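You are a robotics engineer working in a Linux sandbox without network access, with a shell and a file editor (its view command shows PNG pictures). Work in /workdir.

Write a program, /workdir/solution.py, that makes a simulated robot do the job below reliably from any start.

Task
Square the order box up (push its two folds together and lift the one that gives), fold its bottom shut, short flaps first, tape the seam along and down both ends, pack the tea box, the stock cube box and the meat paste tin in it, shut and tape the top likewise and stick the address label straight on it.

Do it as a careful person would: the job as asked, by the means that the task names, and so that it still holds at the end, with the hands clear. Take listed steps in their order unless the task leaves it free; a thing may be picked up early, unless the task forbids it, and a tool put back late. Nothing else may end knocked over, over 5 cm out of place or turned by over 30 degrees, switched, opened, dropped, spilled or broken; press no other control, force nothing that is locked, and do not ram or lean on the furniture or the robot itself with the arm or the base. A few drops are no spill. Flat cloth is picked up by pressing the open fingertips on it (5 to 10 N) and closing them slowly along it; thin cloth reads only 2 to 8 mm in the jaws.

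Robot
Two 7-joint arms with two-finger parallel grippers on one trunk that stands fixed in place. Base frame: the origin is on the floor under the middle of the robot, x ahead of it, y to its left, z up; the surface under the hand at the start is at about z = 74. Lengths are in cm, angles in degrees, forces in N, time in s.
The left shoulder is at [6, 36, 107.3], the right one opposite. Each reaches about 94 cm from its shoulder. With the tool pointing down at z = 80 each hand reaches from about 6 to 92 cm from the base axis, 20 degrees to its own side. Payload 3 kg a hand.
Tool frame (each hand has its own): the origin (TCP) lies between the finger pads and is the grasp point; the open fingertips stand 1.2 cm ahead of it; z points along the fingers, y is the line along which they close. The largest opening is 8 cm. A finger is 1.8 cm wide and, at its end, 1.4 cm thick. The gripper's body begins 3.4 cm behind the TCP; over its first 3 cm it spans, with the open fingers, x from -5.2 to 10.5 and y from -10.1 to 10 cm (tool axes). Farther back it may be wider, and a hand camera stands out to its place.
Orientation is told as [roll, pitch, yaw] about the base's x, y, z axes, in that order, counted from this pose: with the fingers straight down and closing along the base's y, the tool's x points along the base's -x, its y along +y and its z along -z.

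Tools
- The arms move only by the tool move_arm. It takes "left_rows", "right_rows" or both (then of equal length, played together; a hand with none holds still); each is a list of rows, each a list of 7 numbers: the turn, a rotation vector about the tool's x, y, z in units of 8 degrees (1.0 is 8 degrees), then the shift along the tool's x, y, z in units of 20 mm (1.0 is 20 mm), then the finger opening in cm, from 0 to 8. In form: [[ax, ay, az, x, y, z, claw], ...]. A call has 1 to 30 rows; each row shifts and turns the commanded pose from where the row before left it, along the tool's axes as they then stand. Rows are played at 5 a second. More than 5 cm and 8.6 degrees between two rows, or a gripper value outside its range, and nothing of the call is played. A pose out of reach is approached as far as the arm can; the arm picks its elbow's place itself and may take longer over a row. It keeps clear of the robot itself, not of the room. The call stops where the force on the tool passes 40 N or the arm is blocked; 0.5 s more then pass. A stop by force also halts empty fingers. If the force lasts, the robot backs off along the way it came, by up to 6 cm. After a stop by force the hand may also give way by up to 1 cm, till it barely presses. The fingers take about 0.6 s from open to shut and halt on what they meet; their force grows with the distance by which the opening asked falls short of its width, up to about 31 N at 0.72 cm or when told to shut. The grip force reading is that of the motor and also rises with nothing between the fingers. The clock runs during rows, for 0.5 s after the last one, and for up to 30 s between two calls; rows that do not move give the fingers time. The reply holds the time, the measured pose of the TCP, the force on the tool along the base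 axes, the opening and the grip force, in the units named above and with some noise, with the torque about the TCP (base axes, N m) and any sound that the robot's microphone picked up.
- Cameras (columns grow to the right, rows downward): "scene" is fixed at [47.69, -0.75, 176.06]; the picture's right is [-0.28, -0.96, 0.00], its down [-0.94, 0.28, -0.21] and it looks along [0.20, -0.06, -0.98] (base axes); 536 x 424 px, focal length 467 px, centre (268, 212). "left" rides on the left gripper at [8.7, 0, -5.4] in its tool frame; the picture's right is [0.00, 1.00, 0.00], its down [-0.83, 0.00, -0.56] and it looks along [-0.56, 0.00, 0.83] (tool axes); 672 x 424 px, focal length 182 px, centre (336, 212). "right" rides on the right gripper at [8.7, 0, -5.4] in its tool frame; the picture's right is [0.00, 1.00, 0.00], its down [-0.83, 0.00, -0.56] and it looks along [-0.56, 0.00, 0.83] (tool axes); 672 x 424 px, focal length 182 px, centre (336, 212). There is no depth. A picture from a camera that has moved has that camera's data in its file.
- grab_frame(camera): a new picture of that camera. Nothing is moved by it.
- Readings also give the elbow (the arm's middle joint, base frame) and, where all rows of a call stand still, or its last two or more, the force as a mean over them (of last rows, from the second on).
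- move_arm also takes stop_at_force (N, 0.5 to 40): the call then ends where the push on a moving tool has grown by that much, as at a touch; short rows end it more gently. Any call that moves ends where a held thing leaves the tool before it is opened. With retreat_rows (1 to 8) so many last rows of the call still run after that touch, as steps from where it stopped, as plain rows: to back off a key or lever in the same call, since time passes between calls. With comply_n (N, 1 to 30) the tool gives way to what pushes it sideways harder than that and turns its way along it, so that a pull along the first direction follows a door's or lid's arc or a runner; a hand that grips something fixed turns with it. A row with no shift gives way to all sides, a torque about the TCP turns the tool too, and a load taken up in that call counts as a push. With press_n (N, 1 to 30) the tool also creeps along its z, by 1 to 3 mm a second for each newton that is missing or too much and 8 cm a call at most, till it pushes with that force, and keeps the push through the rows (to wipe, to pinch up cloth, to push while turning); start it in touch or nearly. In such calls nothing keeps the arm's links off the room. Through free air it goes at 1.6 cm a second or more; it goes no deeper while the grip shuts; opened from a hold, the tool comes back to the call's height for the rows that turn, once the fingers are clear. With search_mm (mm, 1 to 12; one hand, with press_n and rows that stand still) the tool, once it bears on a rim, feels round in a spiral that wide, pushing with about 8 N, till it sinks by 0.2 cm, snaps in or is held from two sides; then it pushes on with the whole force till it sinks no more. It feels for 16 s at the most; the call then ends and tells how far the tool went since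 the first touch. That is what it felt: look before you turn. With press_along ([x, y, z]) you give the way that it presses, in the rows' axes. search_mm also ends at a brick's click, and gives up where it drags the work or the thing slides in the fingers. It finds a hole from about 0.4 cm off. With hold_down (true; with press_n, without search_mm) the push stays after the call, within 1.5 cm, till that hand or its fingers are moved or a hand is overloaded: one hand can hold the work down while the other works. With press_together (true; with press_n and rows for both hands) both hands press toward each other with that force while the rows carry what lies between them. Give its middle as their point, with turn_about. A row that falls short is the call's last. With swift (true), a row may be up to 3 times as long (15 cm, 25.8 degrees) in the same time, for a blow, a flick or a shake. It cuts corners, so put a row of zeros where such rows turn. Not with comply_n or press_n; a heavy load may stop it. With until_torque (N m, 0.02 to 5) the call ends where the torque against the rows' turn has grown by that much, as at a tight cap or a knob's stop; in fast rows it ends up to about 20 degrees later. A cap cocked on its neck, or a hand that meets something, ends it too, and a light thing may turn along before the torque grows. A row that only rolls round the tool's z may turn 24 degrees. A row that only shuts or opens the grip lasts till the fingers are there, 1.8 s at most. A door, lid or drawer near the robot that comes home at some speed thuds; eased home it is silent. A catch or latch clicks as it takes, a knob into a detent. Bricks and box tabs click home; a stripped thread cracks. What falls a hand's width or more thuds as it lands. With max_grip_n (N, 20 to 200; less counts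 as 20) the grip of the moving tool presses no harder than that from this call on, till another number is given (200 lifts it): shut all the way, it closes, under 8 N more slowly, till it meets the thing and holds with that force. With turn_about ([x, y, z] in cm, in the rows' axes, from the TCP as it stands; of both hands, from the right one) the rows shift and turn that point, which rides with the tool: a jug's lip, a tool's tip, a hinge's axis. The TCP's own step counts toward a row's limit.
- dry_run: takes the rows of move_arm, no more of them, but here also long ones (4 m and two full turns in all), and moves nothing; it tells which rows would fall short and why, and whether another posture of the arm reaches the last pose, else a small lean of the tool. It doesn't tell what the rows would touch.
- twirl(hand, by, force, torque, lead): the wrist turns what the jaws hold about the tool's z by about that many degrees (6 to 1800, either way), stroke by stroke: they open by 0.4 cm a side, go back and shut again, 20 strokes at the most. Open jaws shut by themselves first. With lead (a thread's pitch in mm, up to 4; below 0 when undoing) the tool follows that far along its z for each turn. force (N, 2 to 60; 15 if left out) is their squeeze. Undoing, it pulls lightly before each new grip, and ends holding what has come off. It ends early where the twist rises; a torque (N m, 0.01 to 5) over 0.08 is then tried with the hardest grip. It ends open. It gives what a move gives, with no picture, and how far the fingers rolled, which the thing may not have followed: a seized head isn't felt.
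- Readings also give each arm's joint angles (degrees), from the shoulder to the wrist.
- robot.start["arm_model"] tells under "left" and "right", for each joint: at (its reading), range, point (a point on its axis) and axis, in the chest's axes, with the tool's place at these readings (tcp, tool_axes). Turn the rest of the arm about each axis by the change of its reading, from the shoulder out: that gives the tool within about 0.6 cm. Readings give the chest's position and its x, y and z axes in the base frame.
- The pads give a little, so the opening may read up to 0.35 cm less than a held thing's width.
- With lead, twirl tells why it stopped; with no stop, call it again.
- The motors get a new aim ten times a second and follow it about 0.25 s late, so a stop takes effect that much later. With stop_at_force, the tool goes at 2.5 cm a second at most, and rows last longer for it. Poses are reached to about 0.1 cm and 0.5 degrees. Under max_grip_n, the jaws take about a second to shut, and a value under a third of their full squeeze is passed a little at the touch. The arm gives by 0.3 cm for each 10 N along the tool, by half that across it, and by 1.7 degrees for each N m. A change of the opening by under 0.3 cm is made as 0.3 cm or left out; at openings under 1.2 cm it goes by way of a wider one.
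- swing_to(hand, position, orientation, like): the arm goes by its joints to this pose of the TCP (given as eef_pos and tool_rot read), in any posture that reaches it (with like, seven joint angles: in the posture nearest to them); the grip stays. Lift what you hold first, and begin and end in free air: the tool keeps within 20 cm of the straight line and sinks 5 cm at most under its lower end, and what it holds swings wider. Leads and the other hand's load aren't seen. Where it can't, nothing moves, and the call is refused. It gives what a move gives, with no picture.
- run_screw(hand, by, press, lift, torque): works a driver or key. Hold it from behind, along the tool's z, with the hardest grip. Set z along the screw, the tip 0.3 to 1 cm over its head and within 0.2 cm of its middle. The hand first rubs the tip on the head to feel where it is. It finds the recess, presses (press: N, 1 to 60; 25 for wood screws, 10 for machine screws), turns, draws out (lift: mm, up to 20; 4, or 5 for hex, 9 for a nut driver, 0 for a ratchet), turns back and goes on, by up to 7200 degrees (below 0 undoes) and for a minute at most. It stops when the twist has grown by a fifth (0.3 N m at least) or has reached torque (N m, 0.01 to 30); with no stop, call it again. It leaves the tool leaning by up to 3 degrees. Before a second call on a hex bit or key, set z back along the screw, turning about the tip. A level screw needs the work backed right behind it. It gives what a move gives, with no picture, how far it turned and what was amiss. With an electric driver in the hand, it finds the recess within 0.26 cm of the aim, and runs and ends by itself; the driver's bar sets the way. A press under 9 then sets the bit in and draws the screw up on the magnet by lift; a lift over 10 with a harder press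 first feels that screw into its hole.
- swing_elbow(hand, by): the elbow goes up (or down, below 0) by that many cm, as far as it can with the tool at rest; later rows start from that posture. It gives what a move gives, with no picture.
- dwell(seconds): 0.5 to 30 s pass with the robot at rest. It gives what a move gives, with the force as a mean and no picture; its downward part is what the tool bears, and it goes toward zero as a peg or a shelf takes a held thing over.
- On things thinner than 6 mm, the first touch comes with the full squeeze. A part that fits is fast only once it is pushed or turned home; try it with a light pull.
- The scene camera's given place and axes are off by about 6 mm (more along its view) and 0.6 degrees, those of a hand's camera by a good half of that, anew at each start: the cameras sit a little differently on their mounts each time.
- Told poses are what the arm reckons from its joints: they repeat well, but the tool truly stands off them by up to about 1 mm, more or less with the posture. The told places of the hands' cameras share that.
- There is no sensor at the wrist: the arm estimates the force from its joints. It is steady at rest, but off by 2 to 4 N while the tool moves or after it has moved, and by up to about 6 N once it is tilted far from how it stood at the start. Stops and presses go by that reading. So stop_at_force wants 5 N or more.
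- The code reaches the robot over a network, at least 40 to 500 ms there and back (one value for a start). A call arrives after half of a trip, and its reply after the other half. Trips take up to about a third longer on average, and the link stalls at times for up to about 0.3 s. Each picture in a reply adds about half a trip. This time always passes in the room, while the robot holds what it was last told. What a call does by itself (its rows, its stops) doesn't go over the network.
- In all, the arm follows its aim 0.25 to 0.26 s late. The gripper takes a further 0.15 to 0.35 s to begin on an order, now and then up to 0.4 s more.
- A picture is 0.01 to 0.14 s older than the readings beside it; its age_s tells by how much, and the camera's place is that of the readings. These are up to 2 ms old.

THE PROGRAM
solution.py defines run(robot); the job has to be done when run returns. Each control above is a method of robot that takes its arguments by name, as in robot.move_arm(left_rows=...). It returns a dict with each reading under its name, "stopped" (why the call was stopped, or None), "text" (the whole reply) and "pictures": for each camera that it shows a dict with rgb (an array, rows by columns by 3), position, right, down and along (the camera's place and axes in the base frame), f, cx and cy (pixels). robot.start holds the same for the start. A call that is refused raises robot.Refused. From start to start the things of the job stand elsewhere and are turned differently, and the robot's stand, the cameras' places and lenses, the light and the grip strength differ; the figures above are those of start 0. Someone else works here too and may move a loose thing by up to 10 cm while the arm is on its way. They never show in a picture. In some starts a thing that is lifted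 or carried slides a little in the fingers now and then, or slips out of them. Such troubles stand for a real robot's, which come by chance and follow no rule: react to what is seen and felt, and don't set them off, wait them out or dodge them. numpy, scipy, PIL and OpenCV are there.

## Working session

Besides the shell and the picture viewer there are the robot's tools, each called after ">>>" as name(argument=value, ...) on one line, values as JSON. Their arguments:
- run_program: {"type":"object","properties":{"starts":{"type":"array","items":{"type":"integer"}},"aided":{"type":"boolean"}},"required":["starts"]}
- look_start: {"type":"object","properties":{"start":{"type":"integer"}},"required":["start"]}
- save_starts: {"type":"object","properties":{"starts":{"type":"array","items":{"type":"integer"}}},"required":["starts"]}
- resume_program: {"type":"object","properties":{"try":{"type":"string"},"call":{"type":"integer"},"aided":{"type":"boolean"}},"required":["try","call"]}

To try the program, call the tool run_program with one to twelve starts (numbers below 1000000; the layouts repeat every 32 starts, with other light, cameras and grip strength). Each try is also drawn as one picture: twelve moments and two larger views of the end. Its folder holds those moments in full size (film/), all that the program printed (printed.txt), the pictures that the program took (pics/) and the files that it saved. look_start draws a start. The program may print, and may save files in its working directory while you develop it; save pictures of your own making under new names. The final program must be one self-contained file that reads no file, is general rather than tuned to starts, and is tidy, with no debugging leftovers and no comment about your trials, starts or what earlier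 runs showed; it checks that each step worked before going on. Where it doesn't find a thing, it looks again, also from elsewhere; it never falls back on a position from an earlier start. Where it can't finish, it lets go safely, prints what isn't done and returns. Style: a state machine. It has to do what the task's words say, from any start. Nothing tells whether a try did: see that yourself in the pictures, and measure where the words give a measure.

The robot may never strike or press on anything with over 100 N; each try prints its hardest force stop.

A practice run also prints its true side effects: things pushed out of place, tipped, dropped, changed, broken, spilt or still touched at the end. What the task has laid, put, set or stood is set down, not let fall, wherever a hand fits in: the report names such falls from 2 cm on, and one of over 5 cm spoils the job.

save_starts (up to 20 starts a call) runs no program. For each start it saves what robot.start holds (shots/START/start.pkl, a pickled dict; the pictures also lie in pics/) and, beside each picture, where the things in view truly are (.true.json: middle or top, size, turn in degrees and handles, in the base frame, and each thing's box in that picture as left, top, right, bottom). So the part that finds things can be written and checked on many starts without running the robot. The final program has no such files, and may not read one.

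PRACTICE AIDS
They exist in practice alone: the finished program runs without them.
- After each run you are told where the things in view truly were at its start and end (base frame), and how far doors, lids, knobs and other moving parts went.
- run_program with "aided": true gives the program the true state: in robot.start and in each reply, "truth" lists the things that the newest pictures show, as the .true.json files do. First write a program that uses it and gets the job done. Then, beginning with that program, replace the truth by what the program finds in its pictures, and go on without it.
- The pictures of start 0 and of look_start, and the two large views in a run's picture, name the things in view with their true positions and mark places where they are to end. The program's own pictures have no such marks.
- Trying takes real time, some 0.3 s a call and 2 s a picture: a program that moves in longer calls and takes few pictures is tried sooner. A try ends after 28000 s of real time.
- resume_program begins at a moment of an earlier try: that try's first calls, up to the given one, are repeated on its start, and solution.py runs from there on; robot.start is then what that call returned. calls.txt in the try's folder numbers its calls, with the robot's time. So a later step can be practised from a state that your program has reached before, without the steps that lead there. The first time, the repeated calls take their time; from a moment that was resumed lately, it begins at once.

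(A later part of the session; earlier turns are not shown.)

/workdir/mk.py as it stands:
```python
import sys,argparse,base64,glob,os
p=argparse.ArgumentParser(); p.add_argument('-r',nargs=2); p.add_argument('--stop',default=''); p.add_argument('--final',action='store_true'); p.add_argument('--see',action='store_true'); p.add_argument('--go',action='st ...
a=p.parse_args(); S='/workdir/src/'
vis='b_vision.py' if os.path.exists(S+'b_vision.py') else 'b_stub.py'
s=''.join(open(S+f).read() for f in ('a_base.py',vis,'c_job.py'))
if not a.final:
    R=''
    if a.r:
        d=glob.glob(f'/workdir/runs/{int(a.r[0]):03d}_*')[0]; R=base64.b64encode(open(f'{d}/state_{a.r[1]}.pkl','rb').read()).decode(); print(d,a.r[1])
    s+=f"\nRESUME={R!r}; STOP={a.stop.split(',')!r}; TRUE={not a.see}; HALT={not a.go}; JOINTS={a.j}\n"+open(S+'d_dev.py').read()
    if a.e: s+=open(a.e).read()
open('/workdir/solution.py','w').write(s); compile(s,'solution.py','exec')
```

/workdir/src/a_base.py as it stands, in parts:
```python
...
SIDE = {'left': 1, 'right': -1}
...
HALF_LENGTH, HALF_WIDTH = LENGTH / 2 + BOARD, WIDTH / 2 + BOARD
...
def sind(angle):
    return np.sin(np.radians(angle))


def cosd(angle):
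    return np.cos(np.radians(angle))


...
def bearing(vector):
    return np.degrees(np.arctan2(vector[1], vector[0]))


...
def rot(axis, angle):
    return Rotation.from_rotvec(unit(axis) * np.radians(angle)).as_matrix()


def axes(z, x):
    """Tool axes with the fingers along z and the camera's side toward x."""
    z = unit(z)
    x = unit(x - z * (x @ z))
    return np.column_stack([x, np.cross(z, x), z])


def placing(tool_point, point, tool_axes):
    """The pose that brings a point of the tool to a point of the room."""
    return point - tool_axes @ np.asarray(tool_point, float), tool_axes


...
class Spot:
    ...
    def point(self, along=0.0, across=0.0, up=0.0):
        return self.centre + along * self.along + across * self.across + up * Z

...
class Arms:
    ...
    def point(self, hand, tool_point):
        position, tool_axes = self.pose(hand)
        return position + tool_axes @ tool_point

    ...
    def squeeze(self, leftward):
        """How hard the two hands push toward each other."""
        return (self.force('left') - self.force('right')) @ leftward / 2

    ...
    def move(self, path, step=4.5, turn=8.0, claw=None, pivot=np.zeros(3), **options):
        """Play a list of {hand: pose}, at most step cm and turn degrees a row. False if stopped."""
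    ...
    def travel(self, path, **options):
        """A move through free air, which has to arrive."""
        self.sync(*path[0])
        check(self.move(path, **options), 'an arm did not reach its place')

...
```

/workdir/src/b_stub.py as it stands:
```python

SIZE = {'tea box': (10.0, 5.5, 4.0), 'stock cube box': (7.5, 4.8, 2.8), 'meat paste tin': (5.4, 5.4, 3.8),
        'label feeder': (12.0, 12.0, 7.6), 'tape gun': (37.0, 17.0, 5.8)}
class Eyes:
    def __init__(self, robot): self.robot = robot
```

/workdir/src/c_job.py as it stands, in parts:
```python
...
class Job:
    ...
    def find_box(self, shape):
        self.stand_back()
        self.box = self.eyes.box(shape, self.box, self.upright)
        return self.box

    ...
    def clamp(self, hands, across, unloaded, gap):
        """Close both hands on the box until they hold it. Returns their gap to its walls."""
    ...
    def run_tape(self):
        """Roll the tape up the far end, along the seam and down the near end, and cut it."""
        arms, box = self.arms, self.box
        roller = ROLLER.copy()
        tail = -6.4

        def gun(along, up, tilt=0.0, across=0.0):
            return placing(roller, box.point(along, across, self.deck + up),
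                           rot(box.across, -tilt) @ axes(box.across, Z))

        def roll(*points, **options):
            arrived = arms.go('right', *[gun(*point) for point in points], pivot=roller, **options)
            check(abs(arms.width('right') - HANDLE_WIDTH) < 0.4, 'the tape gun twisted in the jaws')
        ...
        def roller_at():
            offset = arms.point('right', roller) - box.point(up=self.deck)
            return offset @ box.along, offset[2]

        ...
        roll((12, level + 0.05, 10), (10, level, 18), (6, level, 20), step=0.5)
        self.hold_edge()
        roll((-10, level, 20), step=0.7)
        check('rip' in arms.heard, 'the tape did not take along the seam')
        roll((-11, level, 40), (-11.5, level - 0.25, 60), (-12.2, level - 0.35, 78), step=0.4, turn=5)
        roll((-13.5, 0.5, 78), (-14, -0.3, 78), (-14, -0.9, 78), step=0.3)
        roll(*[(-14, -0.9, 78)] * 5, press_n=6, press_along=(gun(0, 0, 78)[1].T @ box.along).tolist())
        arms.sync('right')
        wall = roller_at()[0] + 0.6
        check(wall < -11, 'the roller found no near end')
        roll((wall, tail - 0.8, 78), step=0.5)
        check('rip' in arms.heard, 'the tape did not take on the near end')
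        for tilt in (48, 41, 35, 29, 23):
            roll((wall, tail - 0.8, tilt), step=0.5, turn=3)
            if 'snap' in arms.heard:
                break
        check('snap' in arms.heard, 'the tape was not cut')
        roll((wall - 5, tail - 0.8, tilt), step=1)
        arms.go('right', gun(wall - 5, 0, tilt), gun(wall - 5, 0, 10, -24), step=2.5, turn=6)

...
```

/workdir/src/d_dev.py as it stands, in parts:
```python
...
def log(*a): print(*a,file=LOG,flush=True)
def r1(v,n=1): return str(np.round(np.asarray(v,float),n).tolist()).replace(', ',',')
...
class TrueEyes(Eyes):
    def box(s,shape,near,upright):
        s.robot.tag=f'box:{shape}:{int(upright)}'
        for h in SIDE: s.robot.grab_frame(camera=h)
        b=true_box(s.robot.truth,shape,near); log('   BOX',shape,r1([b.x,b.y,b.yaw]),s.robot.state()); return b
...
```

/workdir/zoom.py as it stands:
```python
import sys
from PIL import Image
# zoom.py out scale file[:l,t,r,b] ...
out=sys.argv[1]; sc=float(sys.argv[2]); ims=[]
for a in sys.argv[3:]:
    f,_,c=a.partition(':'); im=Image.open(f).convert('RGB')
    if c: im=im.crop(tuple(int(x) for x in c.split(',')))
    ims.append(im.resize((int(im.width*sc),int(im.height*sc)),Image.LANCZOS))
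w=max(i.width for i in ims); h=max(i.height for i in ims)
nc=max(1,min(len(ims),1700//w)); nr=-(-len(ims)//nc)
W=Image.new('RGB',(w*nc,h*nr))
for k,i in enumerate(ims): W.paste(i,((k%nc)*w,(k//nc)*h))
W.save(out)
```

```bash
cd /workdir && cat runs/045_start2/log.txt; python zoom.py v/a.png 1.25 $(ls runs/045_start2/pics/*left.png | tail -4)
```

```text
-12.457522059486278 -7.229313151926036
89 t201 r[33.7,-0.4,18.5] F[-2,3,-2] w2.18  
    roller 78 [-12.43,-7.22] bbf90 fbf90 lbf90 lw88 rbf91 ([61.2, -16.0, 87.6], -8.0, 90)
91 t204 r[37.7,-1.4,24.3] F[0,0,-2] w2.22  
    roller 55 [-12.27,-7.15] bbf90 fbf90 lbf90 lw88 rbf91 ([61.2, -16.0, 87.6], -8.0, 90)
93 t205 r[38.9,-1.7,25.5] F[1,2,-3] w2.22  
    roller 50 [-12.25,-7.11] bbf90 fbf90 lbf90 lw88 rbf91 ([61.2, -16.0, 87.6], -8.0, 90)
95 t206 r[39.8,-1.8,26.2] F[1,0,-3] w2.22  
    roller 46 [-12.21,-7.09] bbf90 fbf90 lbf90 lw88 rbf91 ([61.3, -16.0, 87.6], -8.0, 90)
97 t207 r[40.5,-2.0,26.8] F[0,2,-3] w2.22  
    roller 43 [-12.22,-6.96] bbf90 fbf90 lbf90 lw88 rbf91 ([61.3, -16.0, 87.6], -8.0, 90)
99 t208 r[41.1,-2.1,27.3] F[-3,1,0] w2.22  
    roller 40 [-12.37,-6.96] bbf90 fbf90 lbf90 lw88 rbf91 ([61.6, -16.1, 87.6], -8.0, 90)
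101 t209 r[41.9,-2.3,27.7] F[-2,2,1] w2.22  
    roller 37 [-12.41,-6.93] bbf90 fbf90 lbf90 lw88 rbf91 ([62.0, -16.2, 87.6], -8.0, 90)
END bbf90 fbf90 lbf90 lw88 rbf91 ([62.0, -16.2, 87.6], -8.0, 90)
```

View /workdir/v/a.png

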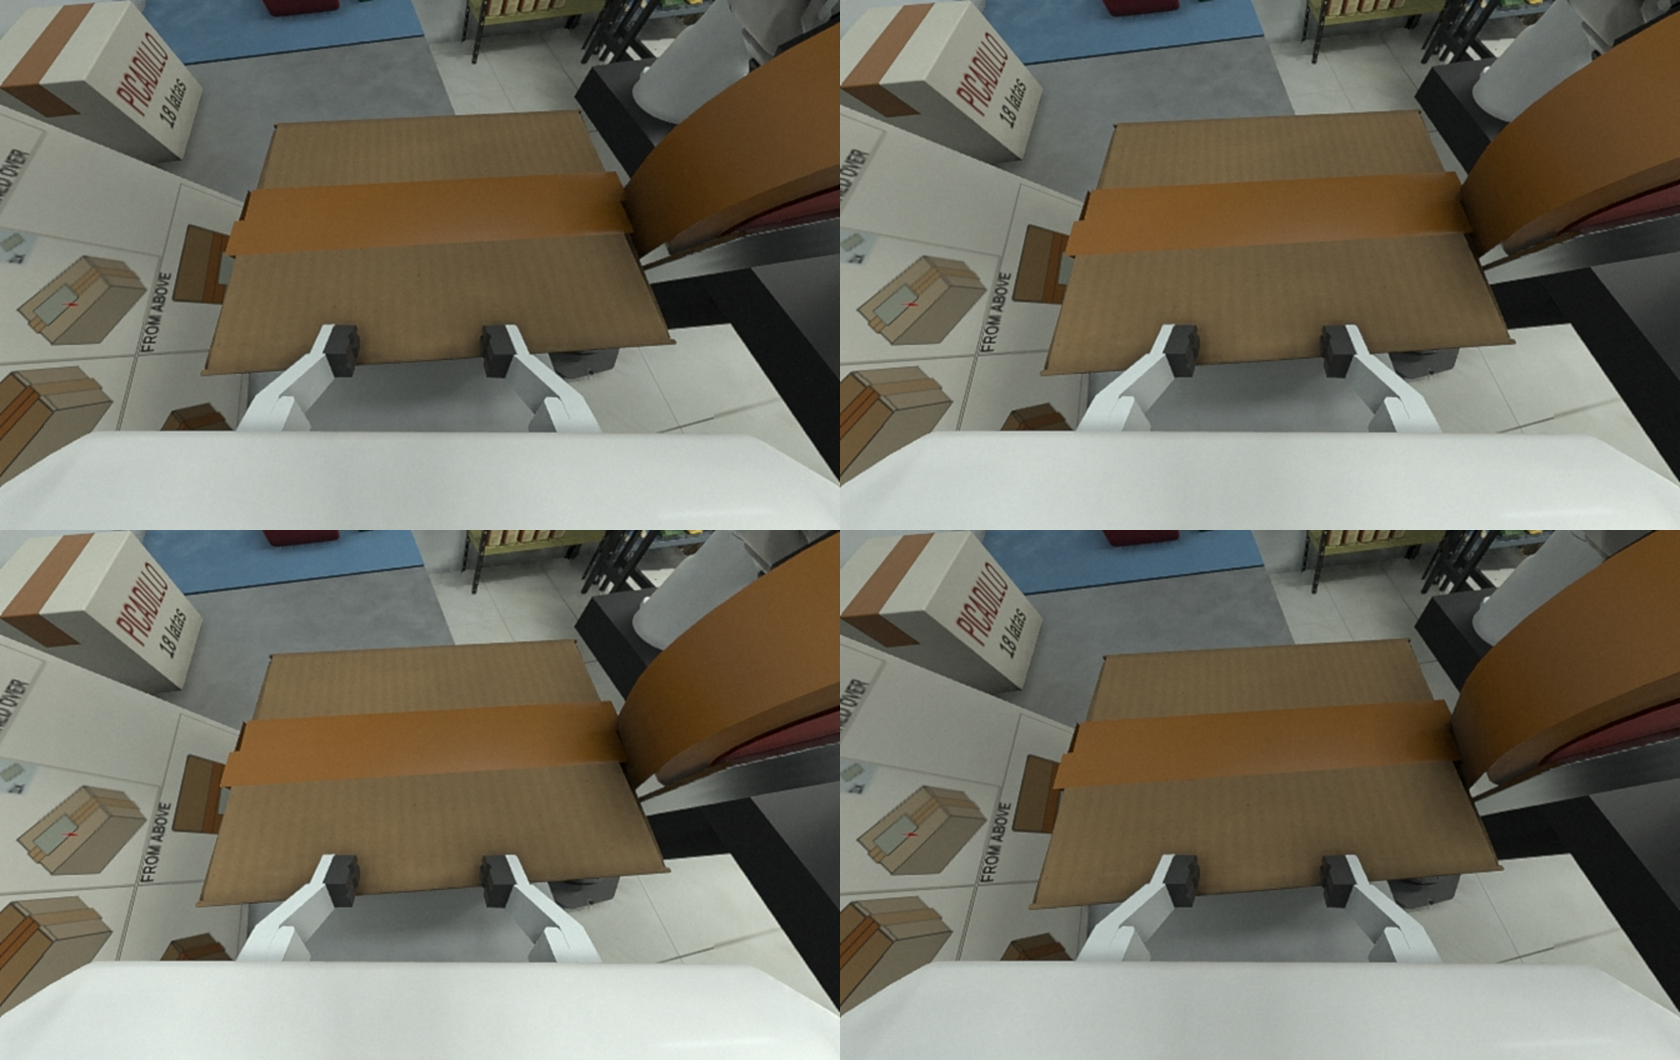

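```bash
cd /workdir && python - <<'EOF'
s=open('src/c_job.py').read()
s=s.replace("tail = -6.4","tail = -6.1").replace("tail - 0.8","tail").replace("wall = roller_at()[0] + 0.6","wall = roller_at()[0] + 0.45").replace("for tilt in (48, 41, 35, 29, 23):","for tilt in (46, 41, 37, 33):")
open('src/c_job.py','w').write(s)
EOF
python mk.py -r 38 56 --stop fold_short_flaps
```

```text
/workdir/runs/038_start2 56
```

>>> resume_program(try="runs/038_start2", call=56, aided=true)

```text
start 2: the program ran to its end; ended at 267 s after 62 calls; force stops 0; side effects: order box back bottom is still touched; picture: runs/046_start2/film.png
truly, at the start (base frame, cm): order box middle [66.0, 3.9, 74.2], turned -78.0 degrees; tea box middle [62.3, 26.2, 76.0], turned -25.0 degrees; order box inside top [61.6, 3.0, 82.8], turned -78.0 degrees; stock cube box middle [71.2, -34.9, 75.4], turned -179.0 degrees; meat paste tin middle [55.9, -30.9, 75.9], turned -151.0 degrees; address label middle [80.3, 27.4, 81.5], turned -104.0 degrees; order box left wall middle [65.3, 7.3, 74.9], turned to 2.0 degrees (shut 90.0, open 0.0); order box left bottom flap middle [56.5, 5.5, 74.9], turned to 0.0 degrees (shut 90.0, open 0.0); order box left top flap middle [74.1, 9.1, 74.9], turned to 0.0 degrees (shut 90.0, open 0.0); order box back bottom flap middle [60.2, -14.7, 75.2], turned to 0.0 degrees (shut 90.0, open 0.0); order box right bottom flap middle [61.3, -18.0, 74.5], turned to -0.0 degrees (shut 90.0, open 0.0); label feeder middle [82.8, 26.7, 77.7], turned -104.0 degrees; order box back wall middle [69.4, -12.8, 75.2], turned to 178.0 degrees (shut 90.0, open 0.0); order box front bottom flap middle [56.8, 2.0, 74.2], turned to 0.0 degrees (shut 90.0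, open 0.0); order box right wall middle [70.1, -16.2, 74.5], turned to 2.0 degrees (shut 90.0, open 0.0); order box front top flap middle [75.2, 5.7, 74.2], turned to 0.0 degrees (shut 90.0, open 0.0)
truly, at the end (base frame, cm): tea box middle [62.3, 26.2, 76.0], turned -25.0 degrees; stock cube box middle [71.2, -34.9, 75.4], turned -179.0 degrees; meat paste tin middle [55.9, -30.9, 75.9], turned -151.0 degrees; address label middle [80.3, 27.4, 81.5], turned -104.0 degrees; red tape gun middle [70.2, -52.8, 76.9], turned 15.0 degrees; tin case middle [107.5, -50.0, 80.5], turned -93.0 degrees; order box leaflet middle [96.0, -4.7, 87.3], turned -92.0 degrees
truly, parts that move: order box left wall turns from 90 (shut) to 0 (open) degrees: 2 at the start, 2 to 87.7 on the way, 87.7 at the end; order box left bottom flap turns from 90 (shut) to 0 (open) degrees: 0 at the start, 0 to 90.1 on the way, 90 at the end; order box left top flap turns from 90 (shut) to 0 (open) degrees: 0 at the start, 0 to 0 on the way, 0 at the end; order box back bottom flap turns from 90 (shut) to 0 (open) degrees: 0 at the start, 0 to 90.3 on the way, 90.2 at the end; order box right bottom flap turns from 90 (shut) to 0 (open) degrees: -0 at the start, -0 to 91.1 on the way, 91 at the end; order box back wall turns from 90 (shut) to 0 (open) degrees: 178 at the start, 92.3 to 178 on the way, 92.3 at the end; order box front bottom flap turns from 90 (shut) to 0 (open) degrees: 0 at the start, 0 to 90.3 on the way, 90.2 at the end; order box right wall turns from 90 (shut) to 0 (open) degrees: 2 at the start, 2 to 87.7 on the way, 87.7 at the end
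SETBACK pack the hand came down on the stock cube box
```

```bash
cd /workdir && tail -n +29 runs/046_start2/log.txt
```

```text
85 t193 r[34.2,-0.5,26.3] F[4,2,6] w2.18  heard: rip
86 t195 r[32.4,-0.2,24.6] F[5,2,-1] w2.18  
87 t197 r[33.2,-0.2,24.6] F[-1,4,-2] w2.18  heard: rip
88 t200 r[33.6,-0.4,19.6] F[-1,4,-1] w2.18  heard: rip
89 t202 r[39.5,-1.7,27.3] F[2,2,-2] w2.22  
90 t204 r[40.8,-2.1,28.1] F[1,1,-2] w2.22  heard: snap
91 t205 r[36.0,-1.0,28.0] F[6,2,-3] w2.22  
92 t209 r[39.6,-26.3,36.7] F[5,3,-3] w2.22  
93 t216 r[66.6,-52.6,21.9] F[2,1,-1] w2.18  
94 t218 r[67.5,-55.4,5.8] F[2,0,-3] w2.18  
95 t222 r[67.5,-55.4,3.0] F[1,-1,1] w2.18 TOUCH 
96 t223 r[67.5,-55.3,3.0] F[2,0,1] w4.99  
97 t225 r[67.5,-55.3,24.0] F[1,0,0] w4.99  
98 t226 l[65.6,0.9,30.8] F[1,-1,0] w6.01  
== turn_upright call 98 t226
99 t229 l[48.7,15.4,39.0] F[0,-1,0] w8.00 r[48.7,-28.6,38.9] F[1,-2,2] w8.00  
   BOX shut [62.6,-7.2,-9.4] bbf90 fbf90 lbf90 lw88 rbf91 ([60.8, -15.7, 87.6], -9.0, 90)
102 t233 l[65.1,7.9,27.8] F[1,1,0] w8.00 r[60.0,-22.3,27.8] F[5,1,0] w8.00  
103 t235 l[64.7,4.6,12.3] F[2,-1,0] w8.00 r[60.6,-18.8,12.3] F[3,-2,2] w8.00  
104 t237 l[64.4,3.0,12.3] F[3,6,0] w8.00 r[60.8,-17.4,12.3] F[2,-7,3] w8.00  
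105 t238 l[64.5,3.1,12.3] F[3,8,0] w8.00 r[60.8,-17.3,12.2] F[2,-10,3] w8.00  
106 t239 l[64.6,3.1,12.3] F[3,10,0] w8.00 r[60.9,-17.3,12.2] F[1,-11,3] w8.00  
107 t245 l[64.1,3.7,21.2] F[3,10,-1] w8.00 r[59.7,-16.4,21.2] F[3,-8,0] w8.00  
108 t247 l[64.2,3.6,21.5] F[3,8,0] w8.00 r[59.9,-16.4,21.4] F[3,-8,1] w8.00  
109 t251 l[64.3,3.6,7.9] F[4,6,0] w8.00 r[59.9,-16.3,8.1] F[3,-7,8] w8.00  
110 t253 l[64.6,5.3,7.8] F[0,-1,0] w8.00 r[59.4,-18.0,7.8] F[3,2,2] w8.00  heard: thud
111 t255 l[66.3,13.6,30.4] F[1,0,0] w8.00 r[57.8,-26.4,30.3] F[3,1,2] w8.00  
== pack call 111 t255
112 t259 l[49.0,15.6,39.0] F[0,1,0] w8.00 r[49.0,-28.4,39.1] F[2,-2,1] w8.00  
   BOX open [54.8,-4.0,-14.8] bbf90 fbf90 lbf90 lw88 rbf91 ([26.6, -8.6, 11.9], -167.0, 90)
115 t263 r[73.8,-34.8,13.0] F[1,-2,0] w8.00  
   THING stock cube box [71.2, -34.9, 75.4] -179.0 0
117 t264 r[73.9,-34.9,6.1] F[0,-1,1] w7.22  
118 t267 r[73.8,-34.9,2.2] F[0,-1,1] w7.22 TOUCH 
SETBACK the hand came down on the stock cube box
END bbf90 fbf90 lbf90 lw88 rbf91 ([26.6, -8.6, 11.9], -167.0, 90)
```

```bash
cd /workdir && ls runs/046_start2/film; python zoom.py v/a.png 1.2 $(ls runs/046_start2/film/*.png | tail -3) $(ls runs/046_start2/pics/*left.png | tail -1)
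```

```text
00_125s.png
01_132s.png
02_140s.png
03_158s.png
04_167s.png
05_176s.png
06_190s.png
07_200s.png
08_216s.png
09_245s.png
10_259s.png
11_267s.png
```

View /workdir/v/a.png

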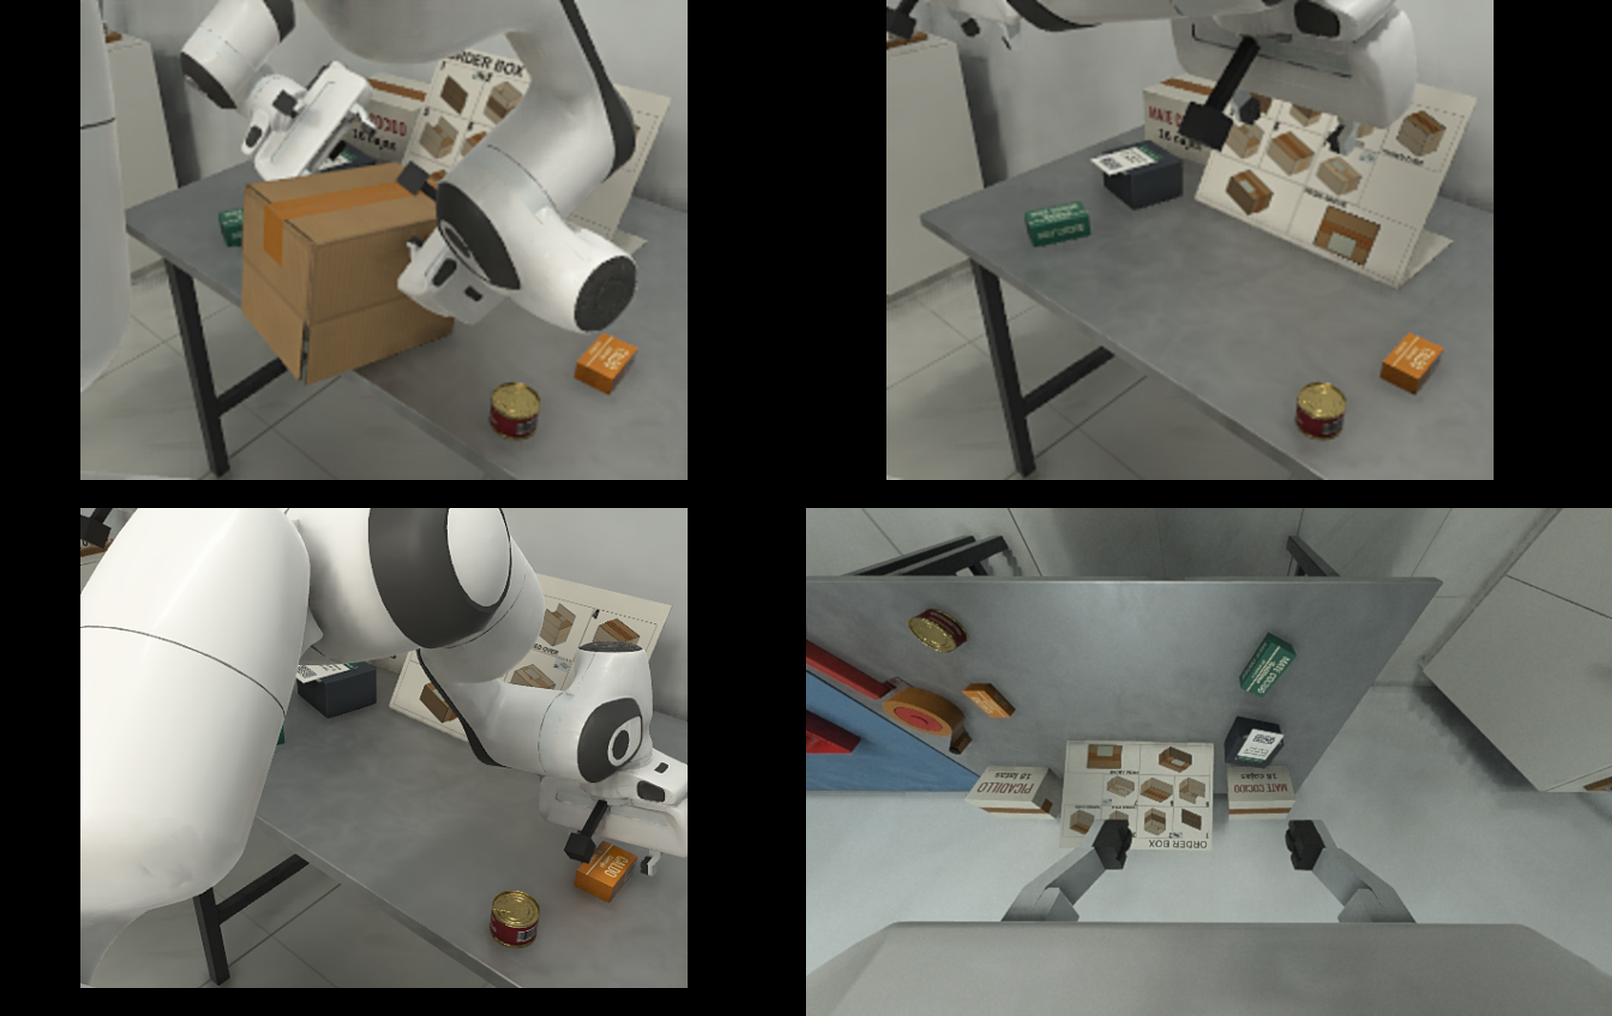

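```bash
cd /workdir && cat > e.py <<'EOF'
def experiment(job,spy):
    arms=job.arms; box=job.find_box('shut'); hold=11.5
    def hands(spot, height, turn, gap):
        tilt = np.interp(turn, (0, 30, 150, 180), (42, 38, -24, -26))
        tip = (-0.9 * np.sign(tilt), 0, 1.2)
        poses = {}
        for hand, side in SIDE.items():
            out = side * spot.across
            tool_axes = rot(spot.across, turn) @ axes(-out * cosd(tilt) - Z * sind(tilt), out * sind(tilt) - Z * cosd(tilt))
            reach = tool_axes @ tip @ out
            poses[hand] = spot.point(up=height) + (HALF_WIDTH + gap - reach) * out - (tool_axes @ (0, 0, 1.2) - (tool_axes @ (0, 0, 1.2) @ out) * out), tool_axes
        return poses
    def look():
        spy.grab_frame(camera='left'); T=spy.truth; l,r,k,f=[np.array(T[n]['centre']) for n in ('order box left wall','order box right wall','order box back wall','order box')]
        d=r-l; log('     mid',r1((l+r)/2-[0,0,74]),'pitch',r1(-np.degrees(np.arctan2(d[2],d@box.along))),'yaw',r1(bearing(k-f)-90))
    arms.travel([hands(box, 27, 0, 5)], claw=8)
    arms.move([hands(box, hold + 4, 0, 2.5), hands(box, hold, 0, 1.5)], step=2)
    gap = job.clamp(lambda gap: hands(box, hold, 0, gap), box.across, arms.squeeze(box.across), -0.4); look()
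    arms.move([hands(box,21,0,gap)],step=1.5); look()
    for t in range(0,150,30):
        arms.move([hands(box,21,t+k,gap) for k in range(6,31,6)],step=1.5); look()
EOF
python mk.py -r 46 98 -e e.py -j
```

```text
/workdir/runs/046_start2 98
```

>>> resume_program(try="runs/046_start2", call=98, aided=true)

```text
start 2: the program ran to its end; ended at 250 s after 21 calls; force stops 0; side effects: order box is still touched; order box back is still touched; picture: runs/047_start2/film.png
truly, at the start (base frame, cm): order box middle [66.0, 3.9, 74.2], turned -78.0 degrees; tea box middle [62.3, 26.2, 76.0], turned -25.0 degrees; order box inside top [61.6, 3.0, 82.8], turned -78.0 degrees; stock cube box middle [71.2, -34.9, 75.4], turned -179.0 degrees; meat paste tin middle [55.9, -30.9, 75.9], turned -151.0 degrees; address label middle [80.3, 27.4, 81.5], turned -104.0 degrees; order box left wall middle [65.3, 7.3, 74.9], turned to 2.0 degrees (shut 90.0, open 0.0); order box left bottom flap middle [56.5, 5.5, 74.9], turned to 0.0 degrees (shut 90.0, open 0.0); order box left top flap middle [74.1, 9.1, 74.9], turned to 0.0 degrees (shut 90.0, open 0.0); order box back bottom flap middle [60.2, -14.7, 75.2], turned to 0.0 degrees (shut 90.0, open 0.0); order box right bottom flap middle [61.3, -18.0, 74.5], turned to -0.0 degrees (shut 90.0, open 0.0); label feeder middle [82.8, 26.7, 77.7], turned -104.0 degrees; order box back wall middle [69.4, -12.8, 75.2], turned to 178.0 degrees (shut 90.0, open 0.0); order box front bottom flap middle [56.8, 2.0, 74.2], turned to 0.0 degrees (shut 90.0, open 0.0); order box right wall middle [70.1, -16.2, 74.5], turned to 2.0 degrees (shut 90.0, open 0.0); order box front top flap middle [75.2,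 5.7, 74.2], turned to 0.0 degrees (shut 90.0, open 0.0)
truly, at the end (base frame, cm): order box middle [53.6, -14.5, 88.2], turned -9.0 degrees; tea box middle [62.3, 26.2, 76.0], turned -25.0 degrees; order box inside top [54.9, -5.9, 92.6], turned -9.0 degrees; stock cube box middle [71.2, -34.9, 75.4], turned -179.0 degrees; meat paste tin middle [55.9, -30.9, 75.9], turned -151.0 degrees; address label middle [80.3, 27.4, 81.5], turned -104.0 degrees; order box back bottom flap middle [56.2, -1.7, 93.1], turned to 90.2 degrees (shut 90.0, open 0.0); order box front bottom flap middle [54.2, -10.2, 93.2], turned to 90.2 degrees (shut 90.0, open 0.0); order box back wall middle [57.1, 2.5, 88.0], turned to 92.3 degrees (shut 90.0, open 0.0); order box right bottom flap middle [63.0, -7.1, 93.0], turned to 90.7 degrees (shut 90.0, open 0.0); order box right wall middle [67.4, -8.0, 88.5], turned to 87.7 degrees (shut 90.0, open 0.0); order box back top flap middle [57.4, 2.3, 78.7], turned to 0.5 degrees (shut 90.0, open 0.0); order box front top flap middle [53.9, -14.7, 78.8], turned to 0.0 degrees (shut 90.0, open 0.0); order box left bottom flap middle [47.4, -4.8, 92.5], turned to 90.0 degrees (shut 90.0, open 0.0); order box left wall middle [43.4, -4.0, 87.7], turned to 87.7 degrees (shut 90.0, open 0.0); order box left top flap middle [43.6, -4.2, 78.7], turned to 0.0 degrees (shut 90.0, open 0.0)
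truly, parts that move: order box left wall turns from 90 (shut) to 0 (open) degrees: 2 at the start, 2 to 87.7 on the way, 87.7 at the end; order box left bottom flap turns from 90 (shut) to 0 (open) degrees: 0 at the start, 0 to 90.1 on the way, 90 at the end; order box left top flap turns from 90 (shut) to 0 (open) degrees: 0 at the start, 0 to 0 on the way, 0 at the end; order box back bottom flap turns from 90 (shut) to 0 (open) degrees: 0 at the start, 0 to 90.3 on the way, 90.2 at the end; order box right bottom flap turns from 90 (shut) to 0 (open) degrees: -0 at the start, -0 to 90.7 on the way, 90.7 at the end; order box back wall turns from 90 (shut) to 0 (open) degrees: 178 at the start, 92.3 to 178 on the way, 92.3 at the end; order box front bottom flap turns from 90 (shut) to 0 (open) degrees: 0 at the start, 0 to 90.3 on the way, 90.2 at the end; order box right wall turns from 90 (shut) to 0 (open) degrees: 2 at the start, 2 to 87.7 on the way, 87.7 at the end
```

```bash
cd /workdir && cat runs/047_start2/log.txt; python zoom.py v/a.png 0.8 $(ls runs/047_start2/pics/*left.png | tail -6)
```

```text
99 t229 l[48.8,15.4,39.0] F[0,-1,0] w8.00 q[14,-25,13,140,-4,46,29] r[48.7,-28.6,38.9] F[1,-2,2] w8.00 q[4,-33,6,148,0,45,10]  
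   BOX shut [62.6,-7.2,-9.4] bbf90 fbf90 lbf90 lw88 rbf91 ([60.8, -15.7, 87.6], -9.0, 90)
102 t234 l[65.1,8.0,27.8] F[1,1,1] w8.00 q[29,22,-17,104,61,67,-117] r[60.0,-22.4,27.8] F[5,2,0] w8.00 q[54,6,-53,128,66,59,-120]  
103 t236 l[64.6,4.6,12.3] F[1,-1,1] w8.00 q[31,37,-14,102,72,59,-129] r[60.4,-18.9,12.3] F[3,1,3] w8.00 q[48,30,-42,125,90,63,-138]  
104 t238 l[64.5,3.0,12.2] F[2,5,0] w8.00 q[32,38,-13,102,72,58,-128] r[60.7,-17.4,12.2] F[2,-6,4] w8.00 q[48,30,-41,124,90,61,-137]  
105 t238 l[64.5,3.0,12.2] F[2,7,0] w8.00 q[32,38,-13,102,72,58,-128] r[60.7,-17.4,12.2] F[2,-7,4] w8.00 q[48,30,-41,124,90,61,-137]  
106 t239 l[64.4,3.0,12.2] F[3,9,-1] w8.00 q[32,38,-13,102,72,58,-128] r[60.8,-17.4,12.3] F[1,-9,3] w8.00 q[48,30,-41,124,90,61,-137]  
     mid [62.6,-7.2,13.6] pitch -0.0 yaw -11.6
108 t241 l[64.2,2.5,21.7] F[1,-1,-1] w8.00 q[32,28,-14,103,66,61,-120] r[60.8,-16.9,21.8] F[3,0,2] w8.00 q[54,17,-46,126,79,58,-126]  
     mid [62.6,-7.2,13.6] pitch -0.0 yaw -11.2
110 t243 l[64.7,2.4,21.9] F[3,-1,5] w8.00 q[27,40,-14,86,63,87,-94] r[61.3,-17.0,21.9] F[3,0,6] w7.96 q[42,29,-44,113,75,87,-102]  
     mid [62.6,-7.2,13.6] pitch -0.0 yaw -11.3
112 t245 l[65.0,2.8,21.5] F[5,7,6] w7.96 q[18,47,-9,82,76,99,-71] r[61.3,-17.4,21.5] F[6,-8,8] w7.96 q[32,36,-38,111,88,104,-82]  
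     mid [62.2,-7.2,13.6] pitch -0.0 yaw -11.2
114 t247 l[64.7,2.8,21.3] F[6,8,7] w7.88 q[17,44,-7,94,90,96,-48] r[61.2,-17.2,21.2] F[7,-10,8] w7.88 q[30,34,-34,120,102,104,-57]  
     mid [61.4,-7.0,13.6] pitch -0.0 yaw -11.6
116 t248 l[64.2,2.8,21.0] F[4,8,0] w8.00 q[18,35,-6,107,98,82,-22] r[60.6,-17.2,21.0] F[4,-7,2] w8.00 q[32,24,-32,131,110,88,-29]  
     mid [60.3,-6.8,14.2] pitch 2.4 yaw -12.0
118 t250 l[64.2,2.9,21.4] F[2,8,0] w8.00 q[24,28,-7,111,92,63,13] r[60.6,-17.2,21.4] F[3,-7,0] w8.00 q[37,15,-32,133,105,64,6]  
     mid [55.4,-6.0,14.1] pitch -1.9 yaw -11.6
END bbf90 fbf90 lbf90 lw88 rbf91 ([53.6, -14.5, 88.2], -9.0, 91)
```

View /workdir/v/a.png

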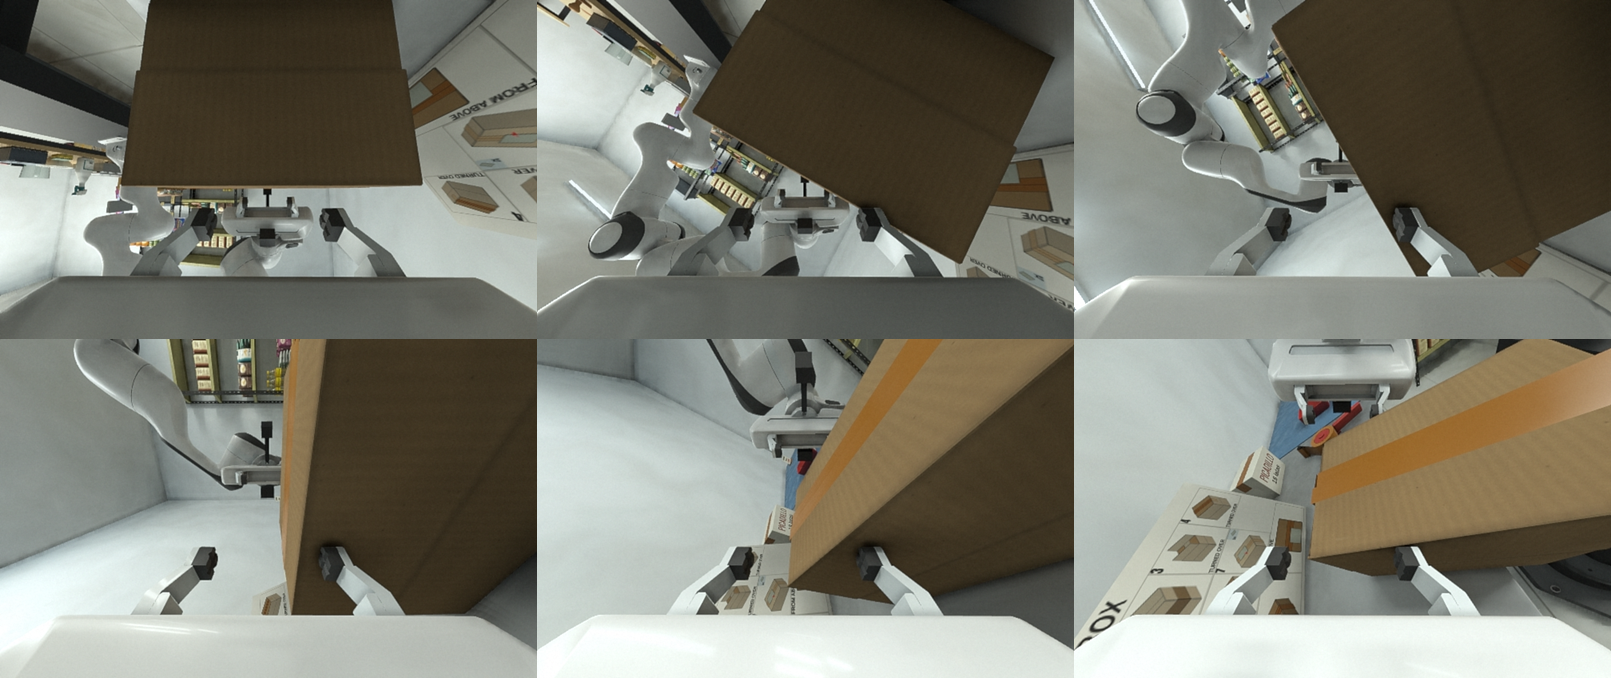

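```bash
cd /workdir && cat > e.py <<'EOF'
def experiment(job,spy):
    arms=job.arms; box=job.find_box('shut'); hold=12.5
    def hands(spot, height, tilt, gap):
        tip = (-0.9 * np.sign(tilt), 0, 1.2)
        return {hand: placing(tip,spot.point(0,side*(HALF_WIDTH+gap),height),axes(-side*spot.across*cosd(tilt)-Z*sind(tilt), side*spot.across*sind(tilt)-Z*cosd(tilt))) for hand,side in SIDE.items()}
    def look():
        spy.grab_frame(camera='left'); log('     ',spy.truth['order box back wall']['centre'])
    arms.travel([hands(box, 27, 42, 5)], claw=8)
    for tilt in (42,32,22,12):
        log('tilt',tilt)
        arms.move([hands(box, hold+1, tilt, 1.5)], step=2)
        gap = job.clamp(lambda gap: hands(box, hold, tilt, gap), box.across, arms.squeeze(box.across), -0.4)
        for up in (.5,2):
            arms.move([hands(box,hold+up,tilt,gap)],step=.5); look()
        arms.move([hands(box,hold,tilt,gap),hands(box,hold,tilt,1.5)],step=.5)
EOF
python mk.py -r 46 98 -e e.py
```

```text
/workdir/runs/046_start2 98
```

>>> resume_program(try="runs/046_start2", call=98, aided=true)

```text
start 2: the program ran to its end; ended at 272 s after 41 calls; force stops 0; side effects: none; picture: runs/048_start2/film.png
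truly, at the start (base frame, cm): order box middle [66.0, 3.9, 74.2], turned -78.0 degrees; tea box middle [62.3, 26.2, 76.0], turned -25.0 degrees; order box inside top [61.6, 3.0, 82.8], turned -78.0 degrees; stock cube box middle [71.2, -34.9, 75.4], turned -179.0 degrees; meat paste tin middle [55.9, -30.9, 75.9], turned -151.0 degrees; address label middle [80.3, 27.4, 81.5], turned -104.0 degrees; order box left wall middle [65.3, 7.3, 74.9], turned to 2.0 degrees (shut 90.0, open 0.0); order box left bottom flap middle [56.5, 5.5, 74.9], turned to 0.0 degrees (shut 90.0, open 0.0); order box left top flap middle [74.1, 9.1, 74.9], turned to 0.0 degrees (shut 90.0, open 0.0); order box back bottom flap middle [60.2, -14.7, 75.2], turned to 0.0 degrees (shut 90.0, open 0.0); order box right bottom flap middle [61.3, -18.0, 74.5], turned to -0.0 degrees (shut 90.0, open 0.0); label feeder middle [82.8, 26.7, 77.7], turned -104.0 degrees; order box back wall middle [69.4, -12.8, 75.2], turned to 178.0 degrees (shut 90.0, open 0.0); order box front bottom flap middle [56.8, 2.0, 74.2], turned to 0.0 degrees (shut 90.0, open 0.0); order box right wall middle [70.1, -16.2, 74.5], turned to 2.0 degrees (shut 90.0, open 0.0); order box front top flap middle [75.2, 5.7, 74.2], turned to 0.0 degrees (shut 90.0, open 0.0)
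truly, at the end (base frame, cm): order box middle [60.9, -15.7, 87.6], turned -10.0 degrees; tea box middle [62.3, 26.2, 76.0], turned -25.0 degrees; order box inside top [62.3, -7.1, 92.1], turned -10.0 degrees; stock cube box middle [71.2, -34.9, 75.4], turned -179.0 degrees; meat paste tin middle [55.9, -30.9, 75.9], turned -151.0 degrees; order box back wall middle [64.4, 1.3, 87.6], turned to 92.3 degrees (shut 90.0, open 0.0); order box back top flap middle [64.4, 1.3, 78.3], turned to 0.3 degrees (shut 90.0, open 0.0); order box front top flap middle [60.9, -15.6, 78.3], turned to 0.9 degrees (shut 90.0, open 0.0); order box front bottom flap middle [61.6, -11.4, 92.7], turned to 90.2 degrees (shut 90.0, open 0.0); order box back bottom flap middle [63.7, -2.9, 92.7], turned to 90.2 degrees (shut 90.0, open 0.0); order box left bottom flap middle [54.8, -6.0, 92.3], turned to 89.9 degrees (shut 90.0, open 0.0); order box left wall middle [50.6, -5.1, 87.6], turned to 87.7 degrees (shut 90.0, open 0.0); order box left top flap middle [50.6, -5.1, 78.7], turned to 0.0 degrees (shut 90.0, open 0.0); order box right top flap middle [74.6, -9.2, 78.7], turned to -0.0 degrees (shut 90.0, open 0.0); order box leaflet middle [96.0, -4.7, 87.3], turned -92.0 degrees
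truly, parts that move: order box left wall turns from 90 (shut) to 0 (open) degrees: 2 at the start, 2 to 87.7 on the way, 87.7 at the end; order box left bottom flap turns from 90 (shut) to 0 (open) degrees: 0 at the start, 0 to 90 on the way, 89.9 at the end; order box left top flap turns from 90 (shut) to 0 (open) degrees: 0 at the start, 0 to 0 on the way, 0 at the end; order box back bottom flap turns from 90 (shut) to 0 (open) degrees: 0 at the start, 0 to 90.3 on the way, 90.2 at the end; order box right bottom flap turns from 90 (shut) to 0 (open) degrees: -0 at the start, -0 to 91 on the way, 91 at the end; order box back wall turns from 90 (shut) to 0 (open) degrees: 178 at the start, 92.3 to 178 on the way, 92.3 at the end; order box front bottom flap turns from 90 (shut) to 0 (open) degrees: 0 at the start, 0 to 90.2 on the way, 90.2 at the end; order box right wall turns from 90 (shut) to 0 (open) degrees: 2 at the start, 2 to 87.7 on the way, 87.7 at the end
```

```bash
cd /workdir && cat runs/048_start2/log.txt
```

```text
99 t229 l[48.8,15.4,39.0] F[0,-1,0] w8.00 r[48.7,-28.6,38.9] F[1,-2,2] w8.00  
   BOX shut [62.6,-7.2,-9.4] bbf90 fbf90 lbf90 lw88 rbf91 ([60.8, -15.7, 87.6], -9.0, 90)
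102 t233 l[65.1,7.9,27.2] F[1,1,0] w8.00 r[60.0,-22.3,27.1] F[5,1,0] w8.00  
tilt 42
103 t235 l[64.6,4.6,13.7] F[2,-1,1] w8.00 r[60.5,-18.8,13.6] F[4,-2,2] w8.00  
104 t237 l[64.6,3.0,12.6] F[2,6,0] w8.00 r[60.8,-17.4,12.6] F[2,-7,4] w8.00  
105 t238 l[64.5,3.1,12.7] F[3,8,0] w8.00 r[60.9,-17.3,12.6] F[1,-10,4] w8.00  
106 t238 l[64.6,3.1,12.7] F[3,9,0] w8.00 r[60.9,-17.4,12.5] F[1,-10,4] w8.00  
107 t239 l[64.5,3.1,12.6] F[3,10,0] w8.00 r[60.8,-17.4,12.6] F[1,-12,3] w8.00  
108 t240 l[64.5,3.1,13.1] F[3,10,-1] w8.00 r[60.9,-17.3,13.1] F[0,-11,3] w8.00  
      [64.3, 1.4, 87.6]
110 t241 l[64.5,3.1,14.6] F[3,9,-1] w8.00 r[61.0,-17.3,14.6] F[1,-11,2] w8.00  
      [64.3, 1.4, 87.6]
112 t244 l[64.6,4.5,12.6] F[2,-1,-1] w8.00 r[60.5,-18.8,12.6] F[2,1,2] w8.00  
tilt 32
113 t246 l[64.6,4.5,13.4] F[1,0,0] w8.00 r[60.5,-18.9,13.3] F[4,1,1] w8.00  
114 t247 l[64.5,3.1,12.2] F[2,6,1] w8.00 r[60.8,-17.4,12.3] F[4,-8,2] w8.00  
115 t248 l[64.4,3.0,12.3] F[2,7,1] w8.00 r[60.8,-17.4,12.3] F[4,-8,2] w8.00  
116 t249 l[64.5,3.1,12.2] F[2,9,1] w8.00 r[60.8,-17.4,12.3] F[3,-10,2] w8.00  
117 t250 l[64.5,3.0,12.8] F[2,8,0] w8.00 r[60.8,-17.4,12.9] F[4,-8,1] w8.00  
      [64.3, 1.4, 87.6]
119 t251 l[64.5,3.0,14.3] F[4,10,0] w8.00 r[60.8,-17.4,14.3] F[3,-9,0] w8.00  
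      [64.3, 1.4, 87.6]
121 t254 l[64.6,4.5,12.3] F[1,-1,0] w8.00 r[60.4,-18.9,12.3] F[4,2,2] w8.00  
tilt 22
122 t255 l[64.6,4.5,13.1] F[1,-1,-1] w8.00 r[60.5,-18.8,13.2] F[4,1,1] w8.00  
123 t256 l[64.5,3.0,12.0] F[2,8,1] w8.00 r[60.8,-17.4,12.0] F[4,-6,3] w8.00  
124 t257 l[64.5,3.0,12.0] F[2,8,1] w8.00 r[60.8,-17.3,12.0] F[4,-7,3] w8.00  
125 t258 l[64.5,3.0,12.0] F[3,10,1] w8.00 r[60.8,-17.3,12.0] F[3,-8,3] w8.00  
126 t259 l[64.5,3.0,12.5] F[3,10,0] w8.00 r[60.8,-17.3,12.5] F[4,-9,2] w8.00  
      [64.3, 1.4, 87.6]
128 t260 l[64.5,3.0,14.0] F[3,9,0] w8.00 r[60.9,-17.3,14.0] F[1,-9,2] w8.00  
      [64.3, 1.4, 87.6]
130 t263 l[64.6,4.6,12.0] F[1,0,0] w8.00 r[60.4,-18.8,12.1] F[5,2,1] w8.00  
tilt 12
131 t264 l[64.6,4.4,12.8] F[2,0,0] w8.00 r[60.5,-18.8,12.8] F[4,2,0] w8.00  
132 t266 l[64.4,3.0,12.0] F[2,7,5] w8.00 r[60.8,-17.2,12.0] F[0,-6,6] w8.00  
133 t267 l[64.4,3.0,12.0] F[1,9,6] w8.00 r[60.8,-17.2,12.0] F[1,-8,6] w8.00  
134 t267 l[64.4,3.0,12.0] F[2,10,6] w8.00 r[60.8,-17.2,12.0] F[1,-8,6] w8.00  
135 t268 l[64.5,2.9,12.2] F[4,8,0] w8.00 r[60.8,-17.3,12.2] F[2,-8,0] w8.00  
      [64.4, 1.3, 87.9]
137 t270 l[64.4,2.9,13.7] F[4,9,-1] w8.00 r[60.8,-17.2,13.7] F[2,-8,-1] w8.00  
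      [64.4, 1.3, 89.4]
139 t272 l[64.6,4.5,11.7] F[1,0,1] w8.00 r[60.5,-18.7,11.8] F[5,3,1] w8.00  
END bbf90 fbf90 lbf90 lw88 rbf91 ([60.9, -15.7, 87.6], -10.0, 90)
```

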